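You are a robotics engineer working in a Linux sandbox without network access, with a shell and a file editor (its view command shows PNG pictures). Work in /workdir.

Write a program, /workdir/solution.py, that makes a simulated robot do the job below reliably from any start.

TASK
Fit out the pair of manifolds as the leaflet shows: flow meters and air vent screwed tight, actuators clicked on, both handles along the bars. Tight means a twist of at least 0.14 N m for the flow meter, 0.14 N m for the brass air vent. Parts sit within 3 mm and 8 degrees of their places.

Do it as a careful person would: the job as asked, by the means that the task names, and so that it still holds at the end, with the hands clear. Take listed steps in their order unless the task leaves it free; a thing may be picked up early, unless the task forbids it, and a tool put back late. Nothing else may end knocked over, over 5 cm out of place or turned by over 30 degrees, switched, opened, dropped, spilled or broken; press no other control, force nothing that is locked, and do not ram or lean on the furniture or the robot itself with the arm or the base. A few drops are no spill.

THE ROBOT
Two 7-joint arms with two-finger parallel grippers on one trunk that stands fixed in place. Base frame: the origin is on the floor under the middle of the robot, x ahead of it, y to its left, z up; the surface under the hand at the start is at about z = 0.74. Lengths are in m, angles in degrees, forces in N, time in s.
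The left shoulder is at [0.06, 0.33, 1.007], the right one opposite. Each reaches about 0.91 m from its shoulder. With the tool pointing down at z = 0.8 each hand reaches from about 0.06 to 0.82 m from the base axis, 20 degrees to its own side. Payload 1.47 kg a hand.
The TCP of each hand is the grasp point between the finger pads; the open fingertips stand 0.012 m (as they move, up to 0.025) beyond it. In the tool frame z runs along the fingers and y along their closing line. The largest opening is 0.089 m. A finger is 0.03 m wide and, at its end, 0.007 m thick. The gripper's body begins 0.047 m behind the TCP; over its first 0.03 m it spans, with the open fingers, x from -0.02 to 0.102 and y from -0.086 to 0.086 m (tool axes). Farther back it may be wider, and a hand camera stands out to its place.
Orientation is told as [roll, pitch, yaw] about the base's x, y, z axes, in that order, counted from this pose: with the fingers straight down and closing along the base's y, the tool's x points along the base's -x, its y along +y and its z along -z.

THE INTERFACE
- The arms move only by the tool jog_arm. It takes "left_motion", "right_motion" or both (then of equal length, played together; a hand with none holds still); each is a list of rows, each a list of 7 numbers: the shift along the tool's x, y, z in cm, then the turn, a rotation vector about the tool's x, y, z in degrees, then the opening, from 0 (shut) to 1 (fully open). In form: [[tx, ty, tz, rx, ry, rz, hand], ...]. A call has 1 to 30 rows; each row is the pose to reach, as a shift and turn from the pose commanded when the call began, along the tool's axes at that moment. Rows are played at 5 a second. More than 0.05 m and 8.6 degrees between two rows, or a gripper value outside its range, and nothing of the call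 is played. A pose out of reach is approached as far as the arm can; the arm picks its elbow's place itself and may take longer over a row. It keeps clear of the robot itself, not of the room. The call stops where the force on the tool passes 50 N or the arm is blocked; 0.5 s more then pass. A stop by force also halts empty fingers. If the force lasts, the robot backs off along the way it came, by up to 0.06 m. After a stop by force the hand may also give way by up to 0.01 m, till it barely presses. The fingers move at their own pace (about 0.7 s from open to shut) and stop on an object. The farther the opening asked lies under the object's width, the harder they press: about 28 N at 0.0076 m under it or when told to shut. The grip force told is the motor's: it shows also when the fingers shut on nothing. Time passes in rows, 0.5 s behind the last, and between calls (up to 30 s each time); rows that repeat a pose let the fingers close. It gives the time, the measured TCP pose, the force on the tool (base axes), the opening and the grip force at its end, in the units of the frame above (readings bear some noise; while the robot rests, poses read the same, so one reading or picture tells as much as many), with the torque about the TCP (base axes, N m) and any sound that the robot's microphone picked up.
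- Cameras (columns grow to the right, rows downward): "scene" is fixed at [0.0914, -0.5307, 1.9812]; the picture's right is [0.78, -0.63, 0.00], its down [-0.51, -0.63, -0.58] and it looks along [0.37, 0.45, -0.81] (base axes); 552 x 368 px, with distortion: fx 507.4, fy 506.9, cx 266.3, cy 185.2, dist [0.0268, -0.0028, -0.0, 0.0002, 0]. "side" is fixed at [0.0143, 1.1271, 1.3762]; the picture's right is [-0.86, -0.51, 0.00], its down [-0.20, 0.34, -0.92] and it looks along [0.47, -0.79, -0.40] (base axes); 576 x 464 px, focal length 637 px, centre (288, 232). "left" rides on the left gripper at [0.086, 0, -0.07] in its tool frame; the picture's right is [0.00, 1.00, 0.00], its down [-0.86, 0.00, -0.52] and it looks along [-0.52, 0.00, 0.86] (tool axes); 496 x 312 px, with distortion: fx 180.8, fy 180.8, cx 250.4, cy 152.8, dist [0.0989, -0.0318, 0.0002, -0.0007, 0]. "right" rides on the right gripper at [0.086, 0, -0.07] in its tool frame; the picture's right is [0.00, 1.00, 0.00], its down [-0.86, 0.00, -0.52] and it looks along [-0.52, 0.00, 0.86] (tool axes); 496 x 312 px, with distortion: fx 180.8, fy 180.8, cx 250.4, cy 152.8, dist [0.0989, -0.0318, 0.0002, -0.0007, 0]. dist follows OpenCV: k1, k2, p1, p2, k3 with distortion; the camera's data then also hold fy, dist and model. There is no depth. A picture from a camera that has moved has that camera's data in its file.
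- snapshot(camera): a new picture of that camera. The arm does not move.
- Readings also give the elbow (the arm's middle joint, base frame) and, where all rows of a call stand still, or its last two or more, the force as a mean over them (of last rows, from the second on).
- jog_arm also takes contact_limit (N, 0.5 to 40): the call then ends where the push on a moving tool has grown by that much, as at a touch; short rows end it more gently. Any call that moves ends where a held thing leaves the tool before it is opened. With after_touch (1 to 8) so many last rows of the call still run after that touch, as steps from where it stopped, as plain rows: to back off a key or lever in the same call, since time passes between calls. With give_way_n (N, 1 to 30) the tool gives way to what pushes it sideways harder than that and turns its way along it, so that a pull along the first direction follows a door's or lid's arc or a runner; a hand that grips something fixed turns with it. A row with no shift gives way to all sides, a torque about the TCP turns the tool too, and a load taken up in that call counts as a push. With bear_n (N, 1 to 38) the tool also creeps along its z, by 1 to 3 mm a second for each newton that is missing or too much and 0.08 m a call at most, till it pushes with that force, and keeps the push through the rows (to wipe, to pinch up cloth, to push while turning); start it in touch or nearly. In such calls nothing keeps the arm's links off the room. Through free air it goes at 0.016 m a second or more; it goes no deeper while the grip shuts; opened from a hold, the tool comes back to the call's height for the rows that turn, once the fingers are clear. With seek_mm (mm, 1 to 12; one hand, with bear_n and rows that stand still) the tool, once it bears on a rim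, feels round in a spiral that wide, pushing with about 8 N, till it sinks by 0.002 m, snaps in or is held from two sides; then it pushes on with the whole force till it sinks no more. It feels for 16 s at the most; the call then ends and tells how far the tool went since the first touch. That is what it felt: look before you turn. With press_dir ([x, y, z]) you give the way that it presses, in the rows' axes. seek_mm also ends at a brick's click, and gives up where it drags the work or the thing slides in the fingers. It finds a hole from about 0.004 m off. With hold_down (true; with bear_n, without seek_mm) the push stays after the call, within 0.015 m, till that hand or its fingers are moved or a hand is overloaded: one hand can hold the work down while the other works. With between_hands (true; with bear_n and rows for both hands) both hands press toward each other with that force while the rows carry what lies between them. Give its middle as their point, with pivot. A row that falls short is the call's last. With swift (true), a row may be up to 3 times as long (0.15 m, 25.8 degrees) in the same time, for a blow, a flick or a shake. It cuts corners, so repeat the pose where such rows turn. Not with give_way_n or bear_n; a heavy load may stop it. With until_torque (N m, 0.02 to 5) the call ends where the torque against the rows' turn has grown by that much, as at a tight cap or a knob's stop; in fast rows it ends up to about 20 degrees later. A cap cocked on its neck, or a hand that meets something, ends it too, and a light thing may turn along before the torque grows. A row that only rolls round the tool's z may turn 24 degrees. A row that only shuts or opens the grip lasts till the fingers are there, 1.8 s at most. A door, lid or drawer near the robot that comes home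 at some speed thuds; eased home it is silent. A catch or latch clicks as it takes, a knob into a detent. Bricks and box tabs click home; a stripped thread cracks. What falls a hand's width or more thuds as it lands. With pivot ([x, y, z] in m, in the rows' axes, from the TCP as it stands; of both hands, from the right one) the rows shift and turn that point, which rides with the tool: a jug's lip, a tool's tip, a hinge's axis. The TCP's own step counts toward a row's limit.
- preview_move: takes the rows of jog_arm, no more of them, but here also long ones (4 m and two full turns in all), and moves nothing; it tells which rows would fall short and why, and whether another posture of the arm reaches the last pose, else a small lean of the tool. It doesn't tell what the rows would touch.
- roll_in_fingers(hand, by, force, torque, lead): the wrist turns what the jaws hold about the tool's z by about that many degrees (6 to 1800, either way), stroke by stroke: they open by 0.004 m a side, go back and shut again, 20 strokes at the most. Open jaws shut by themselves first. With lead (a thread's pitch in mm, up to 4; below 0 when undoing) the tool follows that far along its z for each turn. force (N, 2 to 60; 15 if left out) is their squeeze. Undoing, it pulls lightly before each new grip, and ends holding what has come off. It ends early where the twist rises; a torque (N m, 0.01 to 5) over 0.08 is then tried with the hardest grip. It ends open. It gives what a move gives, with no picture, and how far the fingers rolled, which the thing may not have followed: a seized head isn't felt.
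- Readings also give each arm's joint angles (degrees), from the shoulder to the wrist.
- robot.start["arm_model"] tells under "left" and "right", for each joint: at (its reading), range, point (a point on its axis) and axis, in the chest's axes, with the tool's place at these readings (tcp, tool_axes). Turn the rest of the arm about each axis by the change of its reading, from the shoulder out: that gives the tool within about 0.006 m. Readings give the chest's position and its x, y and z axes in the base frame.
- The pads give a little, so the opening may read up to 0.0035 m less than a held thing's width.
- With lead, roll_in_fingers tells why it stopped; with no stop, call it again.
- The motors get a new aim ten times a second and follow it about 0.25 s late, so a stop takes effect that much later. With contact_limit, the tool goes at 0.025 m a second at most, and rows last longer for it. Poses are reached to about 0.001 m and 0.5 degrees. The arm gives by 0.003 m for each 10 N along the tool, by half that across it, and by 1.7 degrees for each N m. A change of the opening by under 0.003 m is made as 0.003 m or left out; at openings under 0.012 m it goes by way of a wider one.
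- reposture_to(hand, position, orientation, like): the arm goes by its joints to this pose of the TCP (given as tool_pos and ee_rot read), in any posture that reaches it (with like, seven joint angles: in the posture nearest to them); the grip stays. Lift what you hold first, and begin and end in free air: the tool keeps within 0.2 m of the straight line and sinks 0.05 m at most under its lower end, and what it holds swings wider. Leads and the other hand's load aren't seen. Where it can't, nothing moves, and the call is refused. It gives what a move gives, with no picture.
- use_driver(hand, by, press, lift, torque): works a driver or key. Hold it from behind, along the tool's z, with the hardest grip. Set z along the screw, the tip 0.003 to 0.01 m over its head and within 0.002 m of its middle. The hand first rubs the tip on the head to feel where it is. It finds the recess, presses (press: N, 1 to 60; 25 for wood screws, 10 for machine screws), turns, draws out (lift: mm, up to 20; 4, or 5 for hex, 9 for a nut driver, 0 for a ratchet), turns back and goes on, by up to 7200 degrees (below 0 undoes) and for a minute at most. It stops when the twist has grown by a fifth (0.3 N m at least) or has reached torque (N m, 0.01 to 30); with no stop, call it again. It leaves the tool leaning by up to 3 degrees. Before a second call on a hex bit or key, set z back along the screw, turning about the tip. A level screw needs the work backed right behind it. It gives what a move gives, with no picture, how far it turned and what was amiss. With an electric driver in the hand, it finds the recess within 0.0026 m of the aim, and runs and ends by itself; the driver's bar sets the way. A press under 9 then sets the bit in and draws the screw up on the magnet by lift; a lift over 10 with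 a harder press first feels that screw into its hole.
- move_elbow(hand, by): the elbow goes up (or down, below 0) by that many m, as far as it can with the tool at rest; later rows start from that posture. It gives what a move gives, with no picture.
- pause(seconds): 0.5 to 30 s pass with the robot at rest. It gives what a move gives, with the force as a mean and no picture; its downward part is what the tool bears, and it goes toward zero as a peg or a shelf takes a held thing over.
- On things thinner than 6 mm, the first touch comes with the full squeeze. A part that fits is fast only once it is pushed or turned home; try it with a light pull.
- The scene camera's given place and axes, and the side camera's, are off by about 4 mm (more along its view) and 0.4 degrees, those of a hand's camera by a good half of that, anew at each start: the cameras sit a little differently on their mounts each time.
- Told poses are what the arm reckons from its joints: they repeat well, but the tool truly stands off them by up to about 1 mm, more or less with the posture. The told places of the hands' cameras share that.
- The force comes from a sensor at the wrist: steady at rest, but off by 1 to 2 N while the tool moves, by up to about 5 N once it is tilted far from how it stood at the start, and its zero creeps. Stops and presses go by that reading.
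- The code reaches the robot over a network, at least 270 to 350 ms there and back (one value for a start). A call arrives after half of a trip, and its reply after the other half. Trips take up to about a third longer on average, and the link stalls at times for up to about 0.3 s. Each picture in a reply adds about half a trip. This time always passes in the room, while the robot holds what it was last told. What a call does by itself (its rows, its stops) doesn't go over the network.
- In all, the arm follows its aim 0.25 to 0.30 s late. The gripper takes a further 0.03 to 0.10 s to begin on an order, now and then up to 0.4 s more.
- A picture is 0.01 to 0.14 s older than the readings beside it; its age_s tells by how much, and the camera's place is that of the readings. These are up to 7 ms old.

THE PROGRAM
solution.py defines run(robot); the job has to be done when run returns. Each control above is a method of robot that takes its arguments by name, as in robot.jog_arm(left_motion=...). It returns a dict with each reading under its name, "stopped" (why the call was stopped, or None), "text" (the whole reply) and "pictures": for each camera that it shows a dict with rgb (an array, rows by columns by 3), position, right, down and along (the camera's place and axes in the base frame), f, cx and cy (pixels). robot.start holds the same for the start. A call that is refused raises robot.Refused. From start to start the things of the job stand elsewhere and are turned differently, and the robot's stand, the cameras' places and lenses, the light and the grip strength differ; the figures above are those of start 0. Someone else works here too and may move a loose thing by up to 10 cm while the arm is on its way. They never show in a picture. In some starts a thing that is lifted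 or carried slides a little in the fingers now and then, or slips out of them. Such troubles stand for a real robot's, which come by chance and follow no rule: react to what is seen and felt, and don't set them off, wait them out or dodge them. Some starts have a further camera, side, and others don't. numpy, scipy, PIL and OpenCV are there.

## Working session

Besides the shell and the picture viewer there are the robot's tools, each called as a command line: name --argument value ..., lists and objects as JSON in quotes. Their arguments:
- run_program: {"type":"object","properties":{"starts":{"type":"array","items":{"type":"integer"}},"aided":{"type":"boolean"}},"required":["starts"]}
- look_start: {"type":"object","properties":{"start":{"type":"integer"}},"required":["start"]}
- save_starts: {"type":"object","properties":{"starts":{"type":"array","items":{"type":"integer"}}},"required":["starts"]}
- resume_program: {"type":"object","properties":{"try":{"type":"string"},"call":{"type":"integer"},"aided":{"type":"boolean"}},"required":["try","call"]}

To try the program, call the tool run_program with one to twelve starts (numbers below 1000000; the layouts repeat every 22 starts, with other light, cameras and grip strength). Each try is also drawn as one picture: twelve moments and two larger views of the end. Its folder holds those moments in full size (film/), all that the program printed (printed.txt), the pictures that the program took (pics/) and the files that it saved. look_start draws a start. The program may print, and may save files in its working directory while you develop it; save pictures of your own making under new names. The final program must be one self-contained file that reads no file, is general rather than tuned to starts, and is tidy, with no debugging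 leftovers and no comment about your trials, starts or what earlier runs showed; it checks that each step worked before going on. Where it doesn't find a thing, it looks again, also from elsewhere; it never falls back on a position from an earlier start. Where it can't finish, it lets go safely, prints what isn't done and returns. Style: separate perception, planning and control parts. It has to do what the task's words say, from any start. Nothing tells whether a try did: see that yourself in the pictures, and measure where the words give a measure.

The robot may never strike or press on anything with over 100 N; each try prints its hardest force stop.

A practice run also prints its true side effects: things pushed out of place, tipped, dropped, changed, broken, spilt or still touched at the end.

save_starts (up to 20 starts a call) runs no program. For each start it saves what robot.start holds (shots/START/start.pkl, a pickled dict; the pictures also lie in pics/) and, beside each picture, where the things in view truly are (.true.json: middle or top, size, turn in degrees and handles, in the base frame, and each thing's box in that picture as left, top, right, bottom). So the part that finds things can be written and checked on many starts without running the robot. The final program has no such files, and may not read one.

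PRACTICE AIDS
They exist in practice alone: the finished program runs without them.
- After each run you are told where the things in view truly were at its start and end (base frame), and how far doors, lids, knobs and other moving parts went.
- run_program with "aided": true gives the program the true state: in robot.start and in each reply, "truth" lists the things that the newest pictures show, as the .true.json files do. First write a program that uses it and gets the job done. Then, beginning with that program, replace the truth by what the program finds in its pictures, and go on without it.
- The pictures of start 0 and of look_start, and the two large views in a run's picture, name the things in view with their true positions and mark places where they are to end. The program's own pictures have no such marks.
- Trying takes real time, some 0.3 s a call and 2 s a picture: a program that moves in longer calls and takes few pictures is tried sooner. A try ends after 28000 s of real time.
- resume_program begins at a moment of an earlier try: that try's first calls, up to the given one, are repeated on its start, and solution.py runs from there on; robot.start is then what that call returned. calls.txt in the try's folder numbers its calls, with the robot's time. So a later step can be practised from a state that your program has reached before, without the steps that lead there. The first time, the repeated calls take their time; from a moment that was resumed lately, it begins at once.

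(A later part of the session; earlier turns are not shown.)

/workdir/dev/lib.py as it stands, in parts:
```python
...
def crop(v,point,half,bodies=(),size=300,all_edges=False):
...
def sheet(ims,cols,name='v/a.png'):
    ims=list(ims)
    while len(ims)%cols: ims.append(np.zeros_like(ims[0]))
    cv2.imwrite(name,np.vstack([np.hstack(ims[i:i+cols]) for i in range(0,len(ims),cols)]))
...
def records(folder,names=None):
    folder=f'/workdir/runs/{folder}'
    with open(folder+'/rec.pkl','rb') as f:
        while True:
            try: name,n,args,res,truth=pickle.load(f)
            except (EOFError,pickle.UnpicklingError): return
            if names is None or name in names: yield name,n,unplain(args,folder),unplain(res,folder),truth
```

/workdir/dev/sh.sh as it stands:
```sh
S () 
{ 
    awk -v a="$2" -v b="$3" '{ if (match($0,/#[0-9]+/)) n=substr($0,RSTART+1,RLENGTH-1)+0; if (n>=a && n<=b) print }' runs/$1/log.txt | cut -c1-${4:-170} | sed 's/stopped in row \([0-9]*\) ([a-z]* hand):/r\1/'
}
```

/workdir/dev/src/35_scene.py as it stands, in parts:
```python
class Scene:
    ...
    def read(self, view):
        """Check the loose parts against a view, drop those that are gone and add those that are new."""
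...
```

```bash
cd /workdir; . dev/sh.sh; S 027_start36 556 568 200; echo ...;  S 027_start36 599 640 200; echo; S 027_start45 460 473 200
```

```text
 #556 t1247 l jog3 [605.2 95.1 926.3] h-30 l0 F [0.4, 0.1, -0.8] Tz -0.01 o0.0  
===== actuator 2 n556 t1247 real1107
* fetch left actuator [666.5 422.0 740.0] tilt0 lean0 spin15 rise2 shift0 back0 (0.2s)
#557 t1250 l jog9 [667.4 421.1 856.4] h15 l0 F [0.6, 0.0, -0.6] Tz -0.01 o0.0 J-7,34,-2,88,1,58,5 
#558 t1251 l jog1 [667.2 421.5 856.6] h15 l0 F [0.4, 0.2, -0.7] Tz -0.01 o50.7  
#559 snapshot left
* update missing {} rack [596 -232 740]  (0.6s)
* fetch left actuator [666.7 421.3 740.0] tilt0 lean0 spin15 rise2 shift0 back0 (0.1s)
> take 
 #560 t1254 l jog1 [667.2 421.5 856.6] h15 l0 F [0.5, 0.2, -0.6] Tz -0.01 o50.7  
 #561 t1257 l jog12 con=7.0 [667.9 421.5 785.3] h15 l0 F [0.5, 0.1, -0.5] Tz 0.0 o50.7 J-7,40,-2,90,1,50,6 
 #562 snapshot left
 * sight_resting actuator d[0.25 -0.54 -0.03] r[0.  0.2 0. ] sh0.78 true-est [-0.1 0.3 0.1] tilt 0/0.3 yaw -63/0 (0.0s)
 #563 t1259 l jog1 [668.0 421.5 785.5] h15 l0 F [0.5, 0.3, -0.4] Tz 0.0 o50.7  
 #564 t1261 l jog1 [667.8 420.8 785.0] h15 l0 F [0.4, 0.5, -0.7] Tz -0.01 o41.7  
 #565 snapshot left
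 * sight_height d[0.58 -0.28 -0.74] r[ 0.  -0.2 -0. ] true-est [0.8 0.4 0.1] tilt 0/0.3 yaw -63/0 (0.0s)
 #566 t1264 l jog6 [667.3 420.6 856.9] h15 l0 F [0.4, -0.1, -0.6] Tz 0.0 o15.3 J-7,34,-2,89,1,58,6 r6 the held thing left the tool
 #567 t1265 l jog4 [667.3 420.6 856.8] h15 l0 F [0.5, -0.2, -0.5] Tz -0.01 o0.0  
 ! take the actuator slipped out of the fingers
PRINT Trouble: the actuator slipped out of the fingers
> search 
 #568 snapshot left
 * update missing {} rack [596 -232 740] <actuator [679 393 761] true-est [0.7 -1.9 -1.0] tilt 91/90.0 yaw 86/-62> (1.9s)
===== actuator 2 n568 t1265 real1126
* fetch left actuator [592.5 407.4 740.0] tilt0 lean0 spin15 rise2 shift0 back0 (0.1s)
...
 #599 t1316 l jog3 [604.9 154.8 926.0] h-15 l0 F [0.5, 0.3, -0.8] Tz -0.02 o0.0  
===== actuator 1 n599 t1316 real1169
* fetch left actuator [680.1 394.6 761.0] tilt90 lean0 spin180 rise2 shift8 back0 STAGE (2.9s)
#600 t1322 l jog8 [569.6 273.6 890.2] h52 l0 F [0.6, 0.1, -0.4] Tz 0.0 o0.0 J10,13,-4,114,1,53,57 
#601 t1324 l jog8 [692.5 369.2 857.3] h115 l0 F [0.2, 0.1, -0.5] Tz -0.02 o0.0 J7,39,-15,81,10,61,106 
#602 t1326 l jog1 [692.1 369.1 856.8] h115 l0 F [0.6, 0.1, -0.6] Tz -0.01 o50.4  
#603 snapshot left
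* update missing {} rack [596 -232 740] <actuator [679 394 761] true-est [1.9 -2.7 -1.0] tilt 91/90.0 yaw 86/-65> (0.5s)
* fetch left actuator [679.2 394.3 761.0] tilt90 lean0 spin180 rise2 shift8 back0 STAGE (2.4s)
> take 
 #604 t1330 l jog1 [691.0 368.5 856.8] h115 l0 F [0.5, 0.2, -0.5] Tz 0.0 o50.4  
 #605 t1334 l jog14 con=7.0 [691.1 368.8 772.9] h115 l0 F [0.3, 0.0, -0.4] Tz -0.01 o50.4 J7,46,-13,84,12,51,104 
 #606 snapshot left
 * sight_resting actuator d[0.25 1.84 -0.12] r[-0.1 -0.  -0.7] sh0.69 true-est [1.9 -4.4 -0.9] tilt 91/89.9 yaw 86/-66 (0.0s)
 #607 t1336 l jog1 [690.9 370.9 773.2] h114 l0 F [0.5, 0.1, -0.4] Tz -0.01 o50.4  
 #608 t1337 l jog1 [690.9 370.9 773.3] h114 l0 F [0.3, 0.1, -0.1] Tz -0.01 o41.7  
 #609 snapshot left
 * sight_height d[-0.03 -0.11 -0.41] r[0.3 0.1 0. ] true-est [1.8 -4.4 -0.9] tilt 91/89.9 yaw 88/-66 (0.0s)
 #610 t1340 l jog7 [690.9 370.5 856.8] h114 l0 F [0.2, 0.3, -1.1] Tz 0.0 o41.7 J7,38,-15,82,11,61,104 
> set_down 
 #611 snapshot left
 * sight_height d[-0.64 0.03 -12.62] r[-0.8 -0.3  0. ] true-est [2.2 -4.8 -0.0] tilt 91/90.3 yaw 89/117 (0.5s)
 #612 t1342 l jog1 [691.0 370.6 880.9] h114 l0 F [0.7, 0.4, -0.2] Tz -0.01 o41.7  
 #613 t1344 l jog3 [609.9 405.2 879.5] h98 l0 F [0.5, 0.0, -1.0] Tz -0.01 o41.7  
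 #614 t1345 l jog1 [610.0 405.2 876.1] h98 l0 F [0.5, 0.0, -1.0] Tz 0.0 o41.7  
 #615 t1349 l jog13 con=7.0 [609.9 404.7 800.6] h98 l0 F [0.4, 0.3, -0.8] Tz -0.01 o41.7 J4,29,-13,107,9,45,84 
 #616 t1354 l jog19 con=3.0 [610.1 404.5 777.7] h98 l0 F [0.6, 0.1, -1.0] Tz -0.01 o41.7 J4,32,-13,108,10,42,83 
 #617 t1355 l jog1 [610.1 404.5 777.9] h98 l0 F [0.5, 0.1, -0.2] Tz -0.01 o51.3  
 #618 t1358 l jog9 [609.9 404.8 875.9] h98 l0 F [0.4, 0.2, -0.4] Tz 0.0 o51.3 J6,22,-15,104,7,55,85 
 > search 
  #619 snapshot left
  * update missing {} rack [596 -232 740] <actuator [605 432 761] true-est [1.6 -3.0 -1.0] tilt 91/90.0 yaw 36/97> (0.4s)
===== actuator 1 n619 t1358 real1214
* fetch left actuator [605.4 431.9 761.0] tilt90 lean30 spin180 rise2 shift0 back0 (0.6s)
#620 t1361 l jog4 [610.0 395.6 861.2] h97 l30 F [1.2, 0.5, 0.2] Tz 0.06 o51.3  
#621 snapshot left
* update missing {} rack [596 -232 740] <actuator [606 431 761] true-est [1.2 -2.4 -1.0] tilt 91/90.0 yaw 36/-83> (0.3s)
* fetch left actuator [605.8 431.4 761.0] tilt90 lean25 spin180 rise2 shift0 back0 (0.8s)
> take 
 #622 t1364 l jog1 [609.5 393.9 860.8] h97 l25 F [0.8, 0.4, 0.1] Tz 0.02 o51.3  
 #623 t1368 l jog14 con=7.0 [610.3 395.2 777.3] h97 l25 F [0.9, 0.6, -0.2] Tz 0.04 o51.3 J20,36,-21,105,-18,46,112 
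 #624 snapshot left
 * sight_resting actuator d[0.33 0.59 -0.01] r[0.  0.  0.3] sh0.54 true-est [0.7 -3.0 -0.9] tilt 91/90.0 yaw 36/97 (0.0s)
 #625 t1370 l jog1 [611.1 396.0 777.8] h97 l25 F [0.8, 0.7, -0.1] Tz 0.03 o51.3  
 #626 t1371 l jog1 [611.1 396.0 777.7] h97 l25 F [0.7, 0.6, -0.2] Tz 0.01 o42.0  
 #627 snapshot left
 * sight_height d[-0.03 -0.01 -0.79] r[0.8 0.1 0. ] true-est [0.1 -3.1 -0.9] tilt 91/90.0 yaw 32/97 (0.0s)
 #628 t1374 l jog7 [609.9 395.8 860.7] h97 l25 F [0.9, 0.6, -1.2] Tz 0.03 o42.0 J21,27,-22,103,-18,56,109 
> seat 
 #629 t1375 l jog1 [609.5 396.2 879.8] h97 l25 F [0.7, 0.4, -1.0] Tz 0.01 o42.0  
 #630 t1378 l jog8 [529.5 311.7 889.2] h86 l24 F [-0.2, 0.1, -1.8] Tz 0.02 o42.0 J4,14,-12,112,25,69,66 
 #631 t1380 l jog7 [609.7 232.2 897.7] h75 l65 F [-0.9, -1.1, -2.6] Tz 0.1 o42.0 J-11,42,-1,84,55,94,46 
 #632 t1381 l jog1 [609.4 230.8 896.3] h75 l65 F [-1.1, -1.0, -2.5] Tz 0.12 o42.0  
 #633 snapshot left
 * sight_height d[-0.05 0.33 -0.04] r[ 0.4 -0.1 -0. ] true-est [-0.3 1.9 3.5] tilt 1/0.8 yaw -103/-105 (0.5s)
 * sight_slot d[-0.00 -1.10 0.04] r[ 0. -0. -0.] sh0.54 (0.0s)
 #634 t1384 l jog1 [609.2 230.5 882.7] h75 l65 F [-1.0, -0.9, -2.2] Tz 0.11 o42.0  
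 #635 t1388 l jog21 con=3.0 [609.0 230.0 861.9] h75 l65 F [-1.1, -1.0, -2.5] Tz 0.11 o42.0 J-11,46,-0,83,55,92,44 r18 TOUCH
 * excess 1.0
 #636 t1389 l jog1 [609.0 230.2 861.9] h75 l65 F [-1.0, -1.0, -1.6] Tz 0.09 o50.7  
 #637 t1391 l jog3 [608.5 230.3 897.0] h75 l65 F [-1.0, -1.0, -1.9] Tz 0.1 o50.7  
 #638 snapshot left
 * sight_height d[-0.42 -0.96 -0.99] r[-0.6  0.2 -0. ] true-est [0.2 -0.2 -0.5] tilt 0/0.0 yaw -103/0 (0.3s)
 * sight_fitted None true-est [0.2 -0.2 -0.5] tilt 0/0.0 yaw -103/0 (0.5s)
 ! seat the actuator slipped out of the fingers
PRINT Trouble: the actuator slipped out of the fingers
> search 
 #639 snapshot left
 * update missing {'actuator': 1} rack [596 -232 740]  (0.9s)
 > park 
  #640 t1398 l jog17 [420.1 420.7 1030.3] h0 l0 F [0.5, -0.2, -0.6] Tz 0.0 o50.7 J-9,-21,-4,127,-2,74,-12 

 #460 snapshot left
 * sight_height d[-0.20 -0.50 1.03] r[-0.2 -0.1 -0. ] true-est [0.6 1.3 0.0] tilt 0/0.0 yaw -141/0 (0.3s)
 * sight_fitted [-0.2 -0.5 1.0] true-est [0.6 1.3 0.0] tilt 0/0.0 yaw -141/0 (0.4s)
===== lock ring 1 n460 t1059 real919
* fetch left lock ring [892.0 275.9 740.0] tilt0 lean55 spin320 rise2 shift0 back45 (1.8s)
> park 
 #461 t1066 l jog14 [421.6 420.2 1030.0] h-0 l0 F [0.3, 0.1, 0.7] Tz 0.01 o42.0 J-38,-22,20,127,8,74,-21 
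 #462 t1069 l rep0 [419.9 420.2 1030.6] h-0 l0 F [0.0, 0.6, 0.4] Tz 0.01 o42.0 J-5,-21,-8,127,-3,74,-12 
#463 t1073 l jog13 [857.1 307.8 858.5] h-40 l55 F [-0.1, 1.8, -0.1] Tz -0.13 o42.0 J-10,56,11,68,64,32,-96 
#464 t1074 l jog1 [856.5 305.9 861.7] h-40 l55 F [-0.1, 0.9, 0.6] Tz -0.07 o42.0  
#465 snapshot left
* update missing {} rack [709 -333 740]  (0.4s)
* fetch left lock ring [891.7 275.5 740.0] tilt0 lean55 spin320 rise2 shift0 back45 (1.6s)
> take 
 #466 t1077 l jog1 [855.5 306.1 860.2] h-40 l55 F [0.0, 1.0, 0.4] Tz -0.08 o42.0  
 #467 t1081 l jog11 con=7.0 [855.5 305.3 796.0] h-40 l55 F [0.0, 1.2, 0.9] Tz -0.1 o42.0 J-12,63,14,66,67,28,-104 
 #468 t1083 l jog8 con=7.0 [884.1 281.1 769.1] h-40 l55 F [0.2, 1.0, 1.1] Tz -0.09 o42.0 J-7,74,12,50,63,30,-97 
 #469 snapshot left
 * sight_resting lock ring None sh0.00 true-est [62.3 -22.5 0.0] tilt 0/0.0 yaw -118/0 (0.0s)
 #470 t1085 l jog1 [884.2 281.2 769.6] h-40 l55 F [0.1, 0.8, 1.1] Tz -0.07 o42.0  
 #471 t1087 l jog4 [855.7 305.6 796.0] h-40 l55 F [0.3, 1.0, 0.6] Tz -0.1 o42.0  
 #472 t1089 l jog6 [856.3 306.4 860.2] h-40 l55 F [0.4, 1.1, 0.5] Tz -0.13 o42.0 J-10,55,10,68,65,32,-97 
 > search 
  #473 snapshot left
  * update missing {} rack [709 -333 740]  (0.6s)
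 ! take the lock ring is not between the fingers
PRINT Trouble: the lock ring is not between the fingers
===== lock ring 1 n473 t1089 real943
* fetch None (0.0s)
> park 
```

```bash
cd /workdir; export OMP_NUM_THREADS=1; grep -h "sight_resting" runs/027_*/log.txt | awk '{k=$3" "$4; for(i=1;i<=NF;i++) if($i ~ /^sh/) s=substr($i,3); a[k]=a[k]" "s} END{for(k in a) print k, a[k]}' | sed 's/ d\[[-0-9.]*//' | awk '{k=($2 ~ /^[0-9]/)?$1:$1" "$2; $1=""; b[k]=b[k]$0} END{for(k in b) print k":", b[k]}' | cut -c1-600
cat > /tmp/r1.py <<'E'
exec(open('/workdir/dev/lib.py').read())
ims=[]
for run in ['027_start22','027_start27','027_start40','027_start44','027_start45']:
    k=0
    for name,n,(v,p,o),r,T in records(run,['sight_resting']):
        if r is None and k<2:
            k+=1; ims.append(crop(v,p.middle,0.045,[p.body],size=300)); cv2.putText(ims[-1],f'{run[-2:]} {n}',(5,15),0,0.5,(0,255,255))
sheet(ims,5)
E
python /tmp/r1.py
```

```text
lock ring:  ring 0.83 0.81 0.89 0.00 0.78 0.84 0.03 0.80 0.90 0.00 0.00 0.00 0.00 0.00 0.00 0.00 0.00 0.74 0.83 0.92 0.76 0.84 0.83 0.91 0.00 0.00 0.00 0.00 0.00 0.00 0.00 0.00 0.90 0.94 0.89 0.88 0.82 0.85 0.77 0.00 0.00 0.00 0.00 0.00 0.00 0.00 0.00 0.84 0.86 0.93 0.00 0.82 0.80 0.88 0.91 0.80 0.80 0.66 0.77 0.82 0.79 0.87 0.83
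red thermometer:  thermometer 0.79 0.81 0.76 0.93 0.75 0.78 0.76 0.85 0.82 0.93
actuator None:  None 0.00
red handle:  handle 0.90 0.89 0.97 0.96 0.91 0.92 0.99 0.95 0.87 0.90
actuator:  0.62 0.75 0.84 0.73 0.76 0.71 0.69 0.67 0.81 0.71 0.69 0.79 0.79 0.78 0.70 0.75 0.78 0.78 0.75 0.71 0.74 0.74 0.65 0.68 0.68 0.74 0.80 0.77 0.73 0.54 0.65 1.00 0.71 0.78 0.69 0.65 0.76 0.74 0.81 0.65 0.74 0.76
blue thermometer:  thermometer 0.84 0.84 0.77 0.87 0.81 0.77 0.69 0.84 0.83 0.86
blue handle:  handle 0.89 0.74 0.90 0.95 0.91 0.93 0.92 0.90 0.88 0.89
flow meter:  meter 0.87 0.84 0.84 0.67 0.69 0.85 0.81 0.85 0.86 0.83 0.84 0.89 0.84 0.79 0.80 0.76 0.73 0.71 0.70 0.61 0.86 0.88 0.81 0.82 0.69 0.77 0.74 0.77 0.80 0.86 0.92 0.82 0.82 0.90 0.94 0.91 0.79 0.88 0.83 0.82
air vent:  vent 0.80 0.87 0.87 0.86 0.82 0.71 0.79 0.74 0.79 0.85
```

View /workdir/v/a.png

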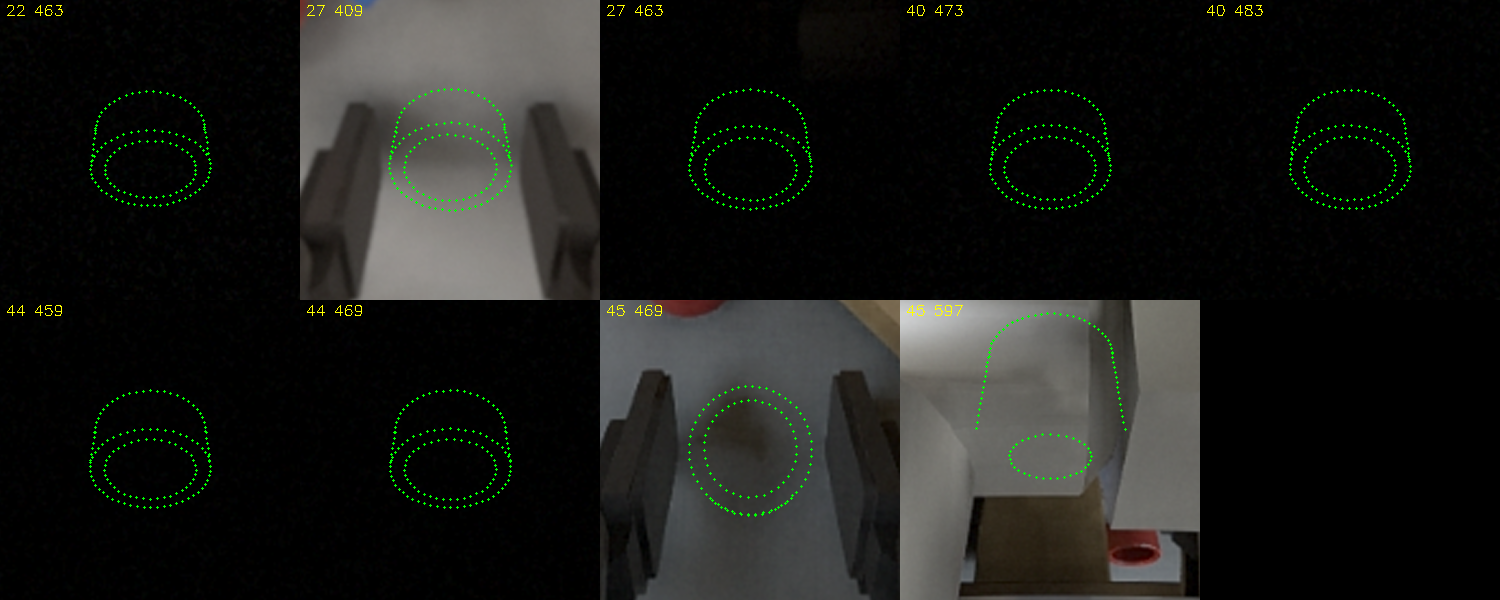

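```bash
cd /workdir; . dev/sh.sh; S 025_start28 908 925 190 | head -50; echo; S 025_start31 569 585 190 | head -40; echo; S 025_start22 528 543 190 | head -40
```

```text
  #908 snapshot left
  * update missing {} rack [591 -346 740] <red handle [551 351 750] true-est [-1.2 -0.3 -0.0] tilt 90/90.0 yaw 92/-88> (1.0s)
 ! take the red handle is not between the fingers
===== red handle n908 t1933 real1921
* fetch left red handle [551.4 350.7 750.0] tilt90 lean-10 spin0 rise2 shift8 back0 STAGE (2.1s)
#909 t1938 l jog1 [541.2 349.2 880.3] h92 l0 F [0.6, 0.2, -0.7] Tz -0.02 o28.8  
#910 t1944 l jog25 [534.6 349.7 879.7] h-107 l7 F [0.6, 0.4, -0.8] Tz -0.02 o28.8 J32,4,-34,131,4,39,-112 
#911 t1949 l jog9 [532.2 349.8 880.0] h-179 l10 F [0.4, 0.3, -0.7] Tz -0.03 o28.8 J-88,25,88,132,-38,43,-154 
#912 t1950 l jog1 [531.8 349.5 856.2] h-179 l10 F [0.8, -0.2, -1.0] Tz -0.03 o28.8  
#913 t1951 l jog1 [531.9 350.0 856.5] h-179 l10 F [0.5, 0.2, -0.8] Tz -0.03 o66.9  
#914 snapshot left
* update missing {} rack [591 -346 740] <actuator [528 241 761] true-est [-0.3 -3.1 -8.0] tilt 91/90.0 yaw -10/78> <red handle [551 351 750] true-est [-0.6 -0.2 -0.0] tilt 90/90.0 yaw 92/-88
* fetch left red handle [550.8 350.7 750.0] tilt90 lean-10 spin0 rise2 shift8 back0 STAGE (2.3s)
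> take 
 #915 t1956 l jog1 [531.9 350.0 856.4] h-178 l10 F [0.5, 0.1, -0.7] Tz -0.03 o66.9  
 #916 t1960 l jog16 con=7.0 [531.2 350.5 766.1] h-178 l10 F [0.5, 0.1, -0.9] Tz -0.03 o66.9 J-63,33,56,133,-58,30,-140 
 #917 snapshot left
 * sight_resting red handle d[-0.96 -0.02 -0.09] r[-0.  -0.1  0. ] sh0.85 true-est [0.4 -0.2 0.1] tilt 90/90.1 yaw 92/-88 (0.0s)
 #918 t1962 l jog1 [530.0 350.1 766.4] h-178 l10 F [0.4, 0.2, -0.9] Tz -0.03 o66.9  
 #919 t1964 l jog1 [530.0 350.2 766.5] h-178 l10 F [0.6, 0.1, -0.8] Tz -0.02 o58.0  
 #920 snapshot left
 * sight_height d[0.35 1.10 -0.19] r[-0.   0.2 -0. ] true-est [0.4 0.5 0.1] tilt 90/90.1 yaw 93/-88 (0.0s)
 #921 t1967 l jog8 [530.4 349.5 856.3] h-178 l10 F [0.4, 0.0, -1.1] Tz -0.03 o58.0 J-82,24,80,133,-40,39,-151 
> set_down 
 #922 snapshot left
 * sight_height d[0.27 0.05 -0.18] r[-0.   0.3 -0. ] true-est [0.6 -1.2 0.6] tilt 90/89.8 yaw 93/-88 (0.6s)
 ! set_down there is no free way
> set_down 
 #923 snapshot left
 * sight_height d[0.25 0.04 -0.16] r[-0.   0.3 -0. ] true-est [-0.3 -1.2 -0.3] tilt 90/89.8 yaw 93/-88 (0.6s)
 ! set_down there is no free way
#924 t1974 l jog13 con=7.0 [530.4 349.5 782.0] h-178 l10 F [0.4, 0.3, -1.0] Tz -0.04 o58.0 J-64,30,60,133,-54,31,-141 
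#925 t1978 l jog19 con=3.0 [531.2 350.5 766.5] h-178 l10 F [0.3, 0.4, -0.3] Tz -0.03 o58.0 J-62,32,56,133,-57,30,-139 r16 TOUCH

  #569 snapshot right
  * update missing {'flow meter': 1, 'actuator': 1, 'red handle': 1} rack [655 -331 740] <blue thermometer [611 -533 761] true-est [-0.9 0.9 -7.0] tilt 90/90.0 yaw 70/-20> (4.0s)
===== blue thermometer n569 t1586 real2912
* fetch right blue thermometer [611.0 -533.1 761.0] tilt90 lean0 spin0 rise2 shift0 back0 STAGE (1.9s)
> park 
 #570 t1596 r jog10 [419.8 -420.9 1029.2] h-0 l0 F [-0.3, 0.5, -0.4] Tz -0.03 o50.4 J-128,38,129,126,-29,82,13 
 #571 t1600 r rep0 [420.8 -420.0 1030.4] h0 l0 F [-0.3, 0.3, -0.5] Tz -0.02 o50.4 J-5,-21,-8,127,-3,74,-11 
#572 t1604 r jog8 [630.4 -540.0 857.4] h-20 l0 F [-0.1, 0.3, -0.6] Tz -0.02 o50.4 J-11,33,-12,90,8,57,-5 
#573 t1605 r jog1 [630.3 -540.0 857.2] h-20 l0 F [0.0, 0.3, -0.4] Tz -0.02 o50.4  
#574 snapshot right
* update missing {'actuator': 1, 'red handle': 1} rack [655 -331 740] <blue thermometer [610 -533 761] true-est [-0.3 0.7 -7.0] tilt 90/90.0 yaw 70/159> (4.4s)
* fetch right blue thermometer [610.4 -532.8 761.0] tilt90 lean0 spin0 rise2 shift0 back0 STAGE (1.7s)
> take 
 #575 t1613 r jog1 [630.3 -540.0 857.3] h-21 l0 F [-0.1, 0.2, -0.5] Tz -0.02 o50.4  
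 #576 t1617 r jog14 con=7.0 [629.3 -540.0 773.0] h-21 l0 F [-0.1, 0.3, -0.3] Tz -0.02 o50.4 J-12,40,-10,93,9,47,-6 
 #577 snapshot right
 * sight_resting blue thermometer d[0.51 -0.28 -0.02] r[ 0.1  0.2 -0.3] sh0.69 true-est [-0.7 1.1 -6.9] tilt 90/90.2 yaw 70/159 (0.0s)
 #578 t1620 r jog1 [629.9 -540.7 772.4] h-21 l0 F [-0.4, 0.3, -0.2] Tz -0.03 o50.4  
 #579 t1621 r jog1 [629.9 -540.8 772.6] h-21 l0 F [-0.5, 0.2, 0.0] Tz -0.03 o41.7  
 #580 snapshot right
 * sight_height d[-1.27 -0.25 -1.38] r[-0.2 -0.5 -0. ] true-est [-1.6 0.4 -6.9] tilt 90/90.2 yaw 69/159 (0.0s)
 #581 t1624 r jog7 [630.3 -539.9 856.9] h-21 l0 F [-0.3, 0.2, -0.9] Tz -0.02 o41.7 J-11,33,-12,90,7,58,-4 
> set_down 
 #582 snapshot right
 * sight_height d[-0.68 0.20 -1.05] r[-0.2 -0.6  0. ] true-est [0.2 0.9 -5.5] tilt 91/90.3 yaw 68/-162 (0.5s)
 ! set_down there is no free way
> set_down 
 #583 snapshot right
 * sight_height d[-0.69 0.22 -1.07] r[-0.2 -0.6  0. ] true-est [0.2 0.8 -6.3] tilt 91/90.3 yaw 68/-163 (0.5s)
 ! set_down there is no free way
#584 t1631 r jog12 con=7.0 [630.6 -540.3 786.8] h-21 l0 F [-0.4, 0.1, -0.8] Tz -0.02 o41.7 J-12,40,-11,92,9,49,-4 
#585 t1635 r jog19 con=3.0 [630.7 -540.2 772.6] h-21 l0 F [-0.3, 0.2, -0.1] Tz -0.02 o41.7 J-12,41,-10,92,9,48,-5 r15 TOUCH

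 #528 t1177 l jog3 [605.3 115.5 926.3] h-15 l0 F [-0.8, -0.7, -0.3] Tz -0.01 o0.0  
===== blue thermometer n528 t1177 real1196
* fetch right blue thermometer [674.1 -267.9 750.1] tilt0 lean0 spin45 rise2 shift0 back0 (0.3s)
> park 
 #529 t1180 l jog10 [419.5 420.0 1029.3] h-0 l0 F [-0.2, -1.2, -0.2] Tz -0.01 o0.0 J-4,-21,-8,128,-3,74,-11 
 #530 t1181 l rep0 [419.6 420.0 1029.2] h-0 l0 F [-0.6, -0.7, -0.2] Tz 0.0 o0.0 J-4,-21,-8,128,-3,74,-11 
#531 t1184 r jog9 [675.0 -267.1 857.2] h37 l0 F [-0.3, -0.1, 1.5] Tz 0.02 o50.8 J4,35,2,87,-1,58,-31 
#532 snapshot right
* update missing {'air vent': 1, 'actuator': 1} rack [635 -299 740] <flow meter [620 -217 768] true-est [0.3 -3.2 -0.5] tilt 93/93.0 yaw 81/-102> (9.8s)
* fetch right blue thermometer [673.5 -268.4 750.1] tilt0 lean0 spin60 rise2 shift0 back0 (0.2s)
#533 t1196 r jog2 [673.3 -268.3 856.8] h51 l0 F [-0.6, 0.2, 0.9] Tz 0.02 o50.8  
> take 
 #534 t1197 r jog1 [673.4 -268.4 856.8] h51 l0 F [-0.6, 0.0, 0.8] Tz 0.03 o50.8  
 #535 t1201 r jog11 con=7.0 [674.1 -268.0 794.5] h51 l1 F [-2.3, 0.0, 5.7] Tz -0.01 o50.8 J3,39,4,90,-4,50,-43 
 #536 t1202 r jog1 [674.6 -268.1 794.7] h51 l1 F [-3.9, 0.1, 9.3] Tz -0.04 o50.8  
 #537 t1203 r jog1 [674.4 -267.8 794.6] h51 l1 F [-4.9, 0.7, 13.5] Tz -0.07 o51.2  
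 #538 t1204 r jog1 [674.1 -268.1 794.5] h51 l0 F [-4.6, 0.5, 14.2] Tz -0.05 o51.2  
 #539 t1205 r jog1 [674.2 -268.0 794.4] h51 l0 F [-4.5, 0.3, 14.3] Tz -0.05 o51.2  
 #540 t1208 r jog6 [672.0 -270.0 846.0] h51 l2 F [-0.8, -0.2, 0.8] Tz 0.01 o50.8 J2,36,5,86,-2,60,-44 
 #541 t1209 r jog1 [673.3 -268.2 857.4] h51 l0 F [-0.8, -0.3, 1.3] Tz 0.02 o50.8  
 > search 
  #542 snapshot right
  * update missing {'air vent': 1, 'actuator': 1} rack [635 -299 740] <flow meter [621 -218 768] true-est [0.2 -2.9 -0.5] tilt 93/93.0 yaw 81/-99> (8.0s)
 ! take the right arm does not reach its goal
===== blue thermometer n542 t1209 real1248
* fetch right blue thermometer [674.1 -268.2 750.5] tilt0 lean0 spin90 rise2 shift0 back0 (0.3s)
#543 t1219 r jog4 [674.1 -268.4 857.4] h83 l0 F [-0.7, 0.4, 1.0] Tz 0.03 o50.8  
```

```bash
cd /workdir; cat dev/ed.py; rm -rf dev/src_bak27; cp -r dev/src dev/src_bak27; ls /tmp/*.py | tr '\n' ' '; cat /tmp/u3.py; cat /tmp/p1.py
```

```text
D='/workdir/dev/src/'
def sub(f,a,b):
    s=open(D+f).read(); assert s.count(a)==1,(f,s.count(a),a); open(D+f,'w').write(s.replace(a,b))
def between(f,a,b,new):
    s=open(D+f).read(); assert s.count(a)==1,(f,s.count(a),a); i=s.index(a); j=s.index(b,i) if b else len(s); open(D+f,'w').write(s[:i]+new+s[j:])
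/tmp/d1.py /tmp/e1.py /tmp/e2.py /tmp/e3.py /tmp/e4.py /tmp/e5.py /tmp/e6.py /tmp/e7.py /tmp/geo.py /tmp/geo2.py /tmp/h1.py /tmp/h2.py /tmp/h3.py /tmp/k.py /tmp/k1.py /tmp/k2.py /tmp/k3.py /tmp/k4.py /tmp/k5.py /tmp/lay.py /tmp/p1.py /tmp/p2.py /tmp/p3.py /tmp/p4.py /tmp/p5.py /tmp/p6.py /tmp/p7.py /tmp/p8.py /tmp/p9.py /tmp/r1.py /tmp/s1.py /tmp/s2.py /tmp/t.py /tmp/t1.py /tmp/t2.py /tmp/t3.py /tmp/t4.py /tmp/t5.py /tmp/t6.py /tmp/t7.py /tmp/t8.py /tmp/u1.py /tmp/u2.py /tmp/u3.py /tmp/u4.py /tmp/v1.py exec(open('/workdir/dev/lib.py').read())
K=KN()
def report(S,T):
    out=[]; T=[t for t in T if t['name'] in K]
    for p in S.loose:
        if p.kind is VENT: continue
        mid=p.pose.apply([0,0,p.kind.points[:,2].max()/2]); ts=[t for t in T if K[t['name']] is p.kind]
        t=min(ts,key=lambda t:np.linalg.norm(t['centre']-mid)) if ts else None
        e=np.r_[(t['centre']-mid)[:2],t['foot_top_z'][0]-p.pose.apply(p.kind.points)[:,2].min()]*1000 if t else np.full(3,99.)
        if np.abs(e).max()>3 or abs(t['tilt']-p.pose.tilt)>15: out.append((p.kind.name,np.round(e,1).tolist(),round(p.pose.tilt),round(p.range,2)))
    return out
if __name__=='__main__':
  for run in sorted(glob.glob('/workdir/runs/023*')):
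    run=run.split('/')[-1]; S=None; T={}; t0=time.process_time()
    for i,(name,n,a,r,tr) in enumerate(records(run,['update'])):
        if i>=6: break
        if S is None: S=Scene(a[0].manifold)
        for t in tr: T[(t['name'],tuple(np.round(t['centre'],3)))]=t
        S.update(a[1])
    print(run,{k.name:S.missing(k) for k in KINDS if S.missing(k)},report(S,T.values()),'%.1fs'%(time.process_time()-t0))
exec(open('/workdir/dev/lib.py').read())
st=pickle.load(open('/workdir/shots/0/start.pkl','rb'))
RE={h:Reach(st['arm_model'][h],Pose(np.array(st['chest position']),squared(st['chest axes']))) for h in ('left','right')}
def layout(s):
    V,T,M=survey(s); P,R=true_parts(T)
    S=Scene(M); S.rack=R; S.loose=[Part(k,p if k.period!=360 else p@Pose.upright(0,0,0,90)) if k.period else Part(k,Pose(p.at,M.axes)) for k,p in P]
    return S
def play(s,S,slots):
    t=time.time(); M=S.manifold
    PL=Planner(S,RE); out=[]; at={h:r.home for h,r in RE.items()}; Q={h:r.home_joints for h,r in RE.items()}
    def go(h,goal,cloud):
        try: r=PL.route(h,Q[h],at[h],goal,cloud)
        except Mishap as e: out.append('ROUTE!'); r=[goal]
        P=RE[h].postures(Q[h],*r); Q[h]=P[-1]; at[h]=goal
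        if not all(map(RE[h].sound,P)): out.append(f'UNSOUND{np.round(Q[h]).astype(int)}'); Q[h]=RE[h].postures(RE[h].home_joints,goal)[-1]
    def park(h):
        go(h,RE[h].home,hand_cloud(0.04)); Q[h]=RE[h].home_joints
    for sl in slots:
      for _ in range(4):
        t1=time.time()
        try: f=PL.fetch(sl,[p for p in S.loose if p.kind is sl.kind])
        except Mishap as e: out.append(f'FAIL {sl.name}'); break
        t1=time.time()-t1
        c1=crowding(PL.room(f.part),f.opening,f.way())
        if f.grip.lean>STEEP or slant(at[f.hand])>STEEP or max(abs(Q[f.hand][[2,4]]))>70: park(f.hand); out.append('P')
        go(f.hand,f.way()[-1],hand_cloud(f.opening))
        L=f.load(f.tool); S.loose.remove(f.part); cl=np.vstack([hand_cloud(L.width),L.points])
        o=f'{sl.name[0]}{sl.name[-1]}:{f.hand[0]}{f.grip.lean}'+(f'+{f.grip.rise*1000:.0f}' if f.grip.rise>0.003 else '')+'b'*bool(f.back)+(f's{f.grip.shift*1000:.0f}' if f.grip.shift else '')+(f'(gap{10-8*(c1/5)**.5:.1f})' if c1>1.2 else '')+(f'[{t1:.0f}s]' if t1>4 else '')
        if f.slot is None:
            tl,c=PL.berthing(f.hand,L,PL.room()); go(f.hand,tl.raised(0.09),cl)
            p=Part(L.kind,tl@L.pose); r=[r for r in L.kind.rests if r.settles[0]<=p.pose.tilt<=r.settles[1]][0]
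            out.append(f'{o}>STAGE {L.kind.name} l{slant(tl):.0f} tilt{p.pose.tilt:.0f}')
            g=r.ground(p.pose); p.pose=Pose(np.r_[g.at[:2],TABLE_Z],g.axes)@r.pose; S.loose.append(p); continue
        a,c=PL.seating(f.hand,L,sl,PL.room(sl.base and sl.base.part))
        tool=M@sl.place@Pose.upright(0,0,0,a)@L.pose.inverse()
        go(f.hand,tool.raised(sl.top+HOVER),cl)
        o+=f'h{swing_and_heading(tool.axes)[1]:.0f}'*int(slant(tool)>35)
        f.part.pose=M@sl.place; sl.part=f.part; S.fitted.append(f.part)
        o+=(f'(s{c-slant(tool)/20:.1f})' if c-slant(tool)/20>2.5 else '')+(f'>l{slant(tool):.0f}' if f.grip.rest.tilt else '')
        if sl.fastening=='thread':
            h,tl,sw=PL.stance(sl,f.hand); o+=f'/{h[0]}{180-tl.tilt:.0f}x{sw}'
            go(h,tl.raised(0.06),hand_cloud(f.opening))
        if sl.fastening=='click':
            h,tl=PL.pressing(f.part,f.hand); o+=f'/{h[0]}{180-tl.tilt:.0f}'*int(slant(tl)>1)
            go(h,tl.raised(HOVER),hand_cloud(0.0))
        out.append(o); break
    print(s,'%.0fs'%(time.time()-t),*out,flush=True)
if sys.argv[0].endswith('p1.py'):
    for s in eval(sys.argv[1]): play(s,layout(s),leaflet())
```

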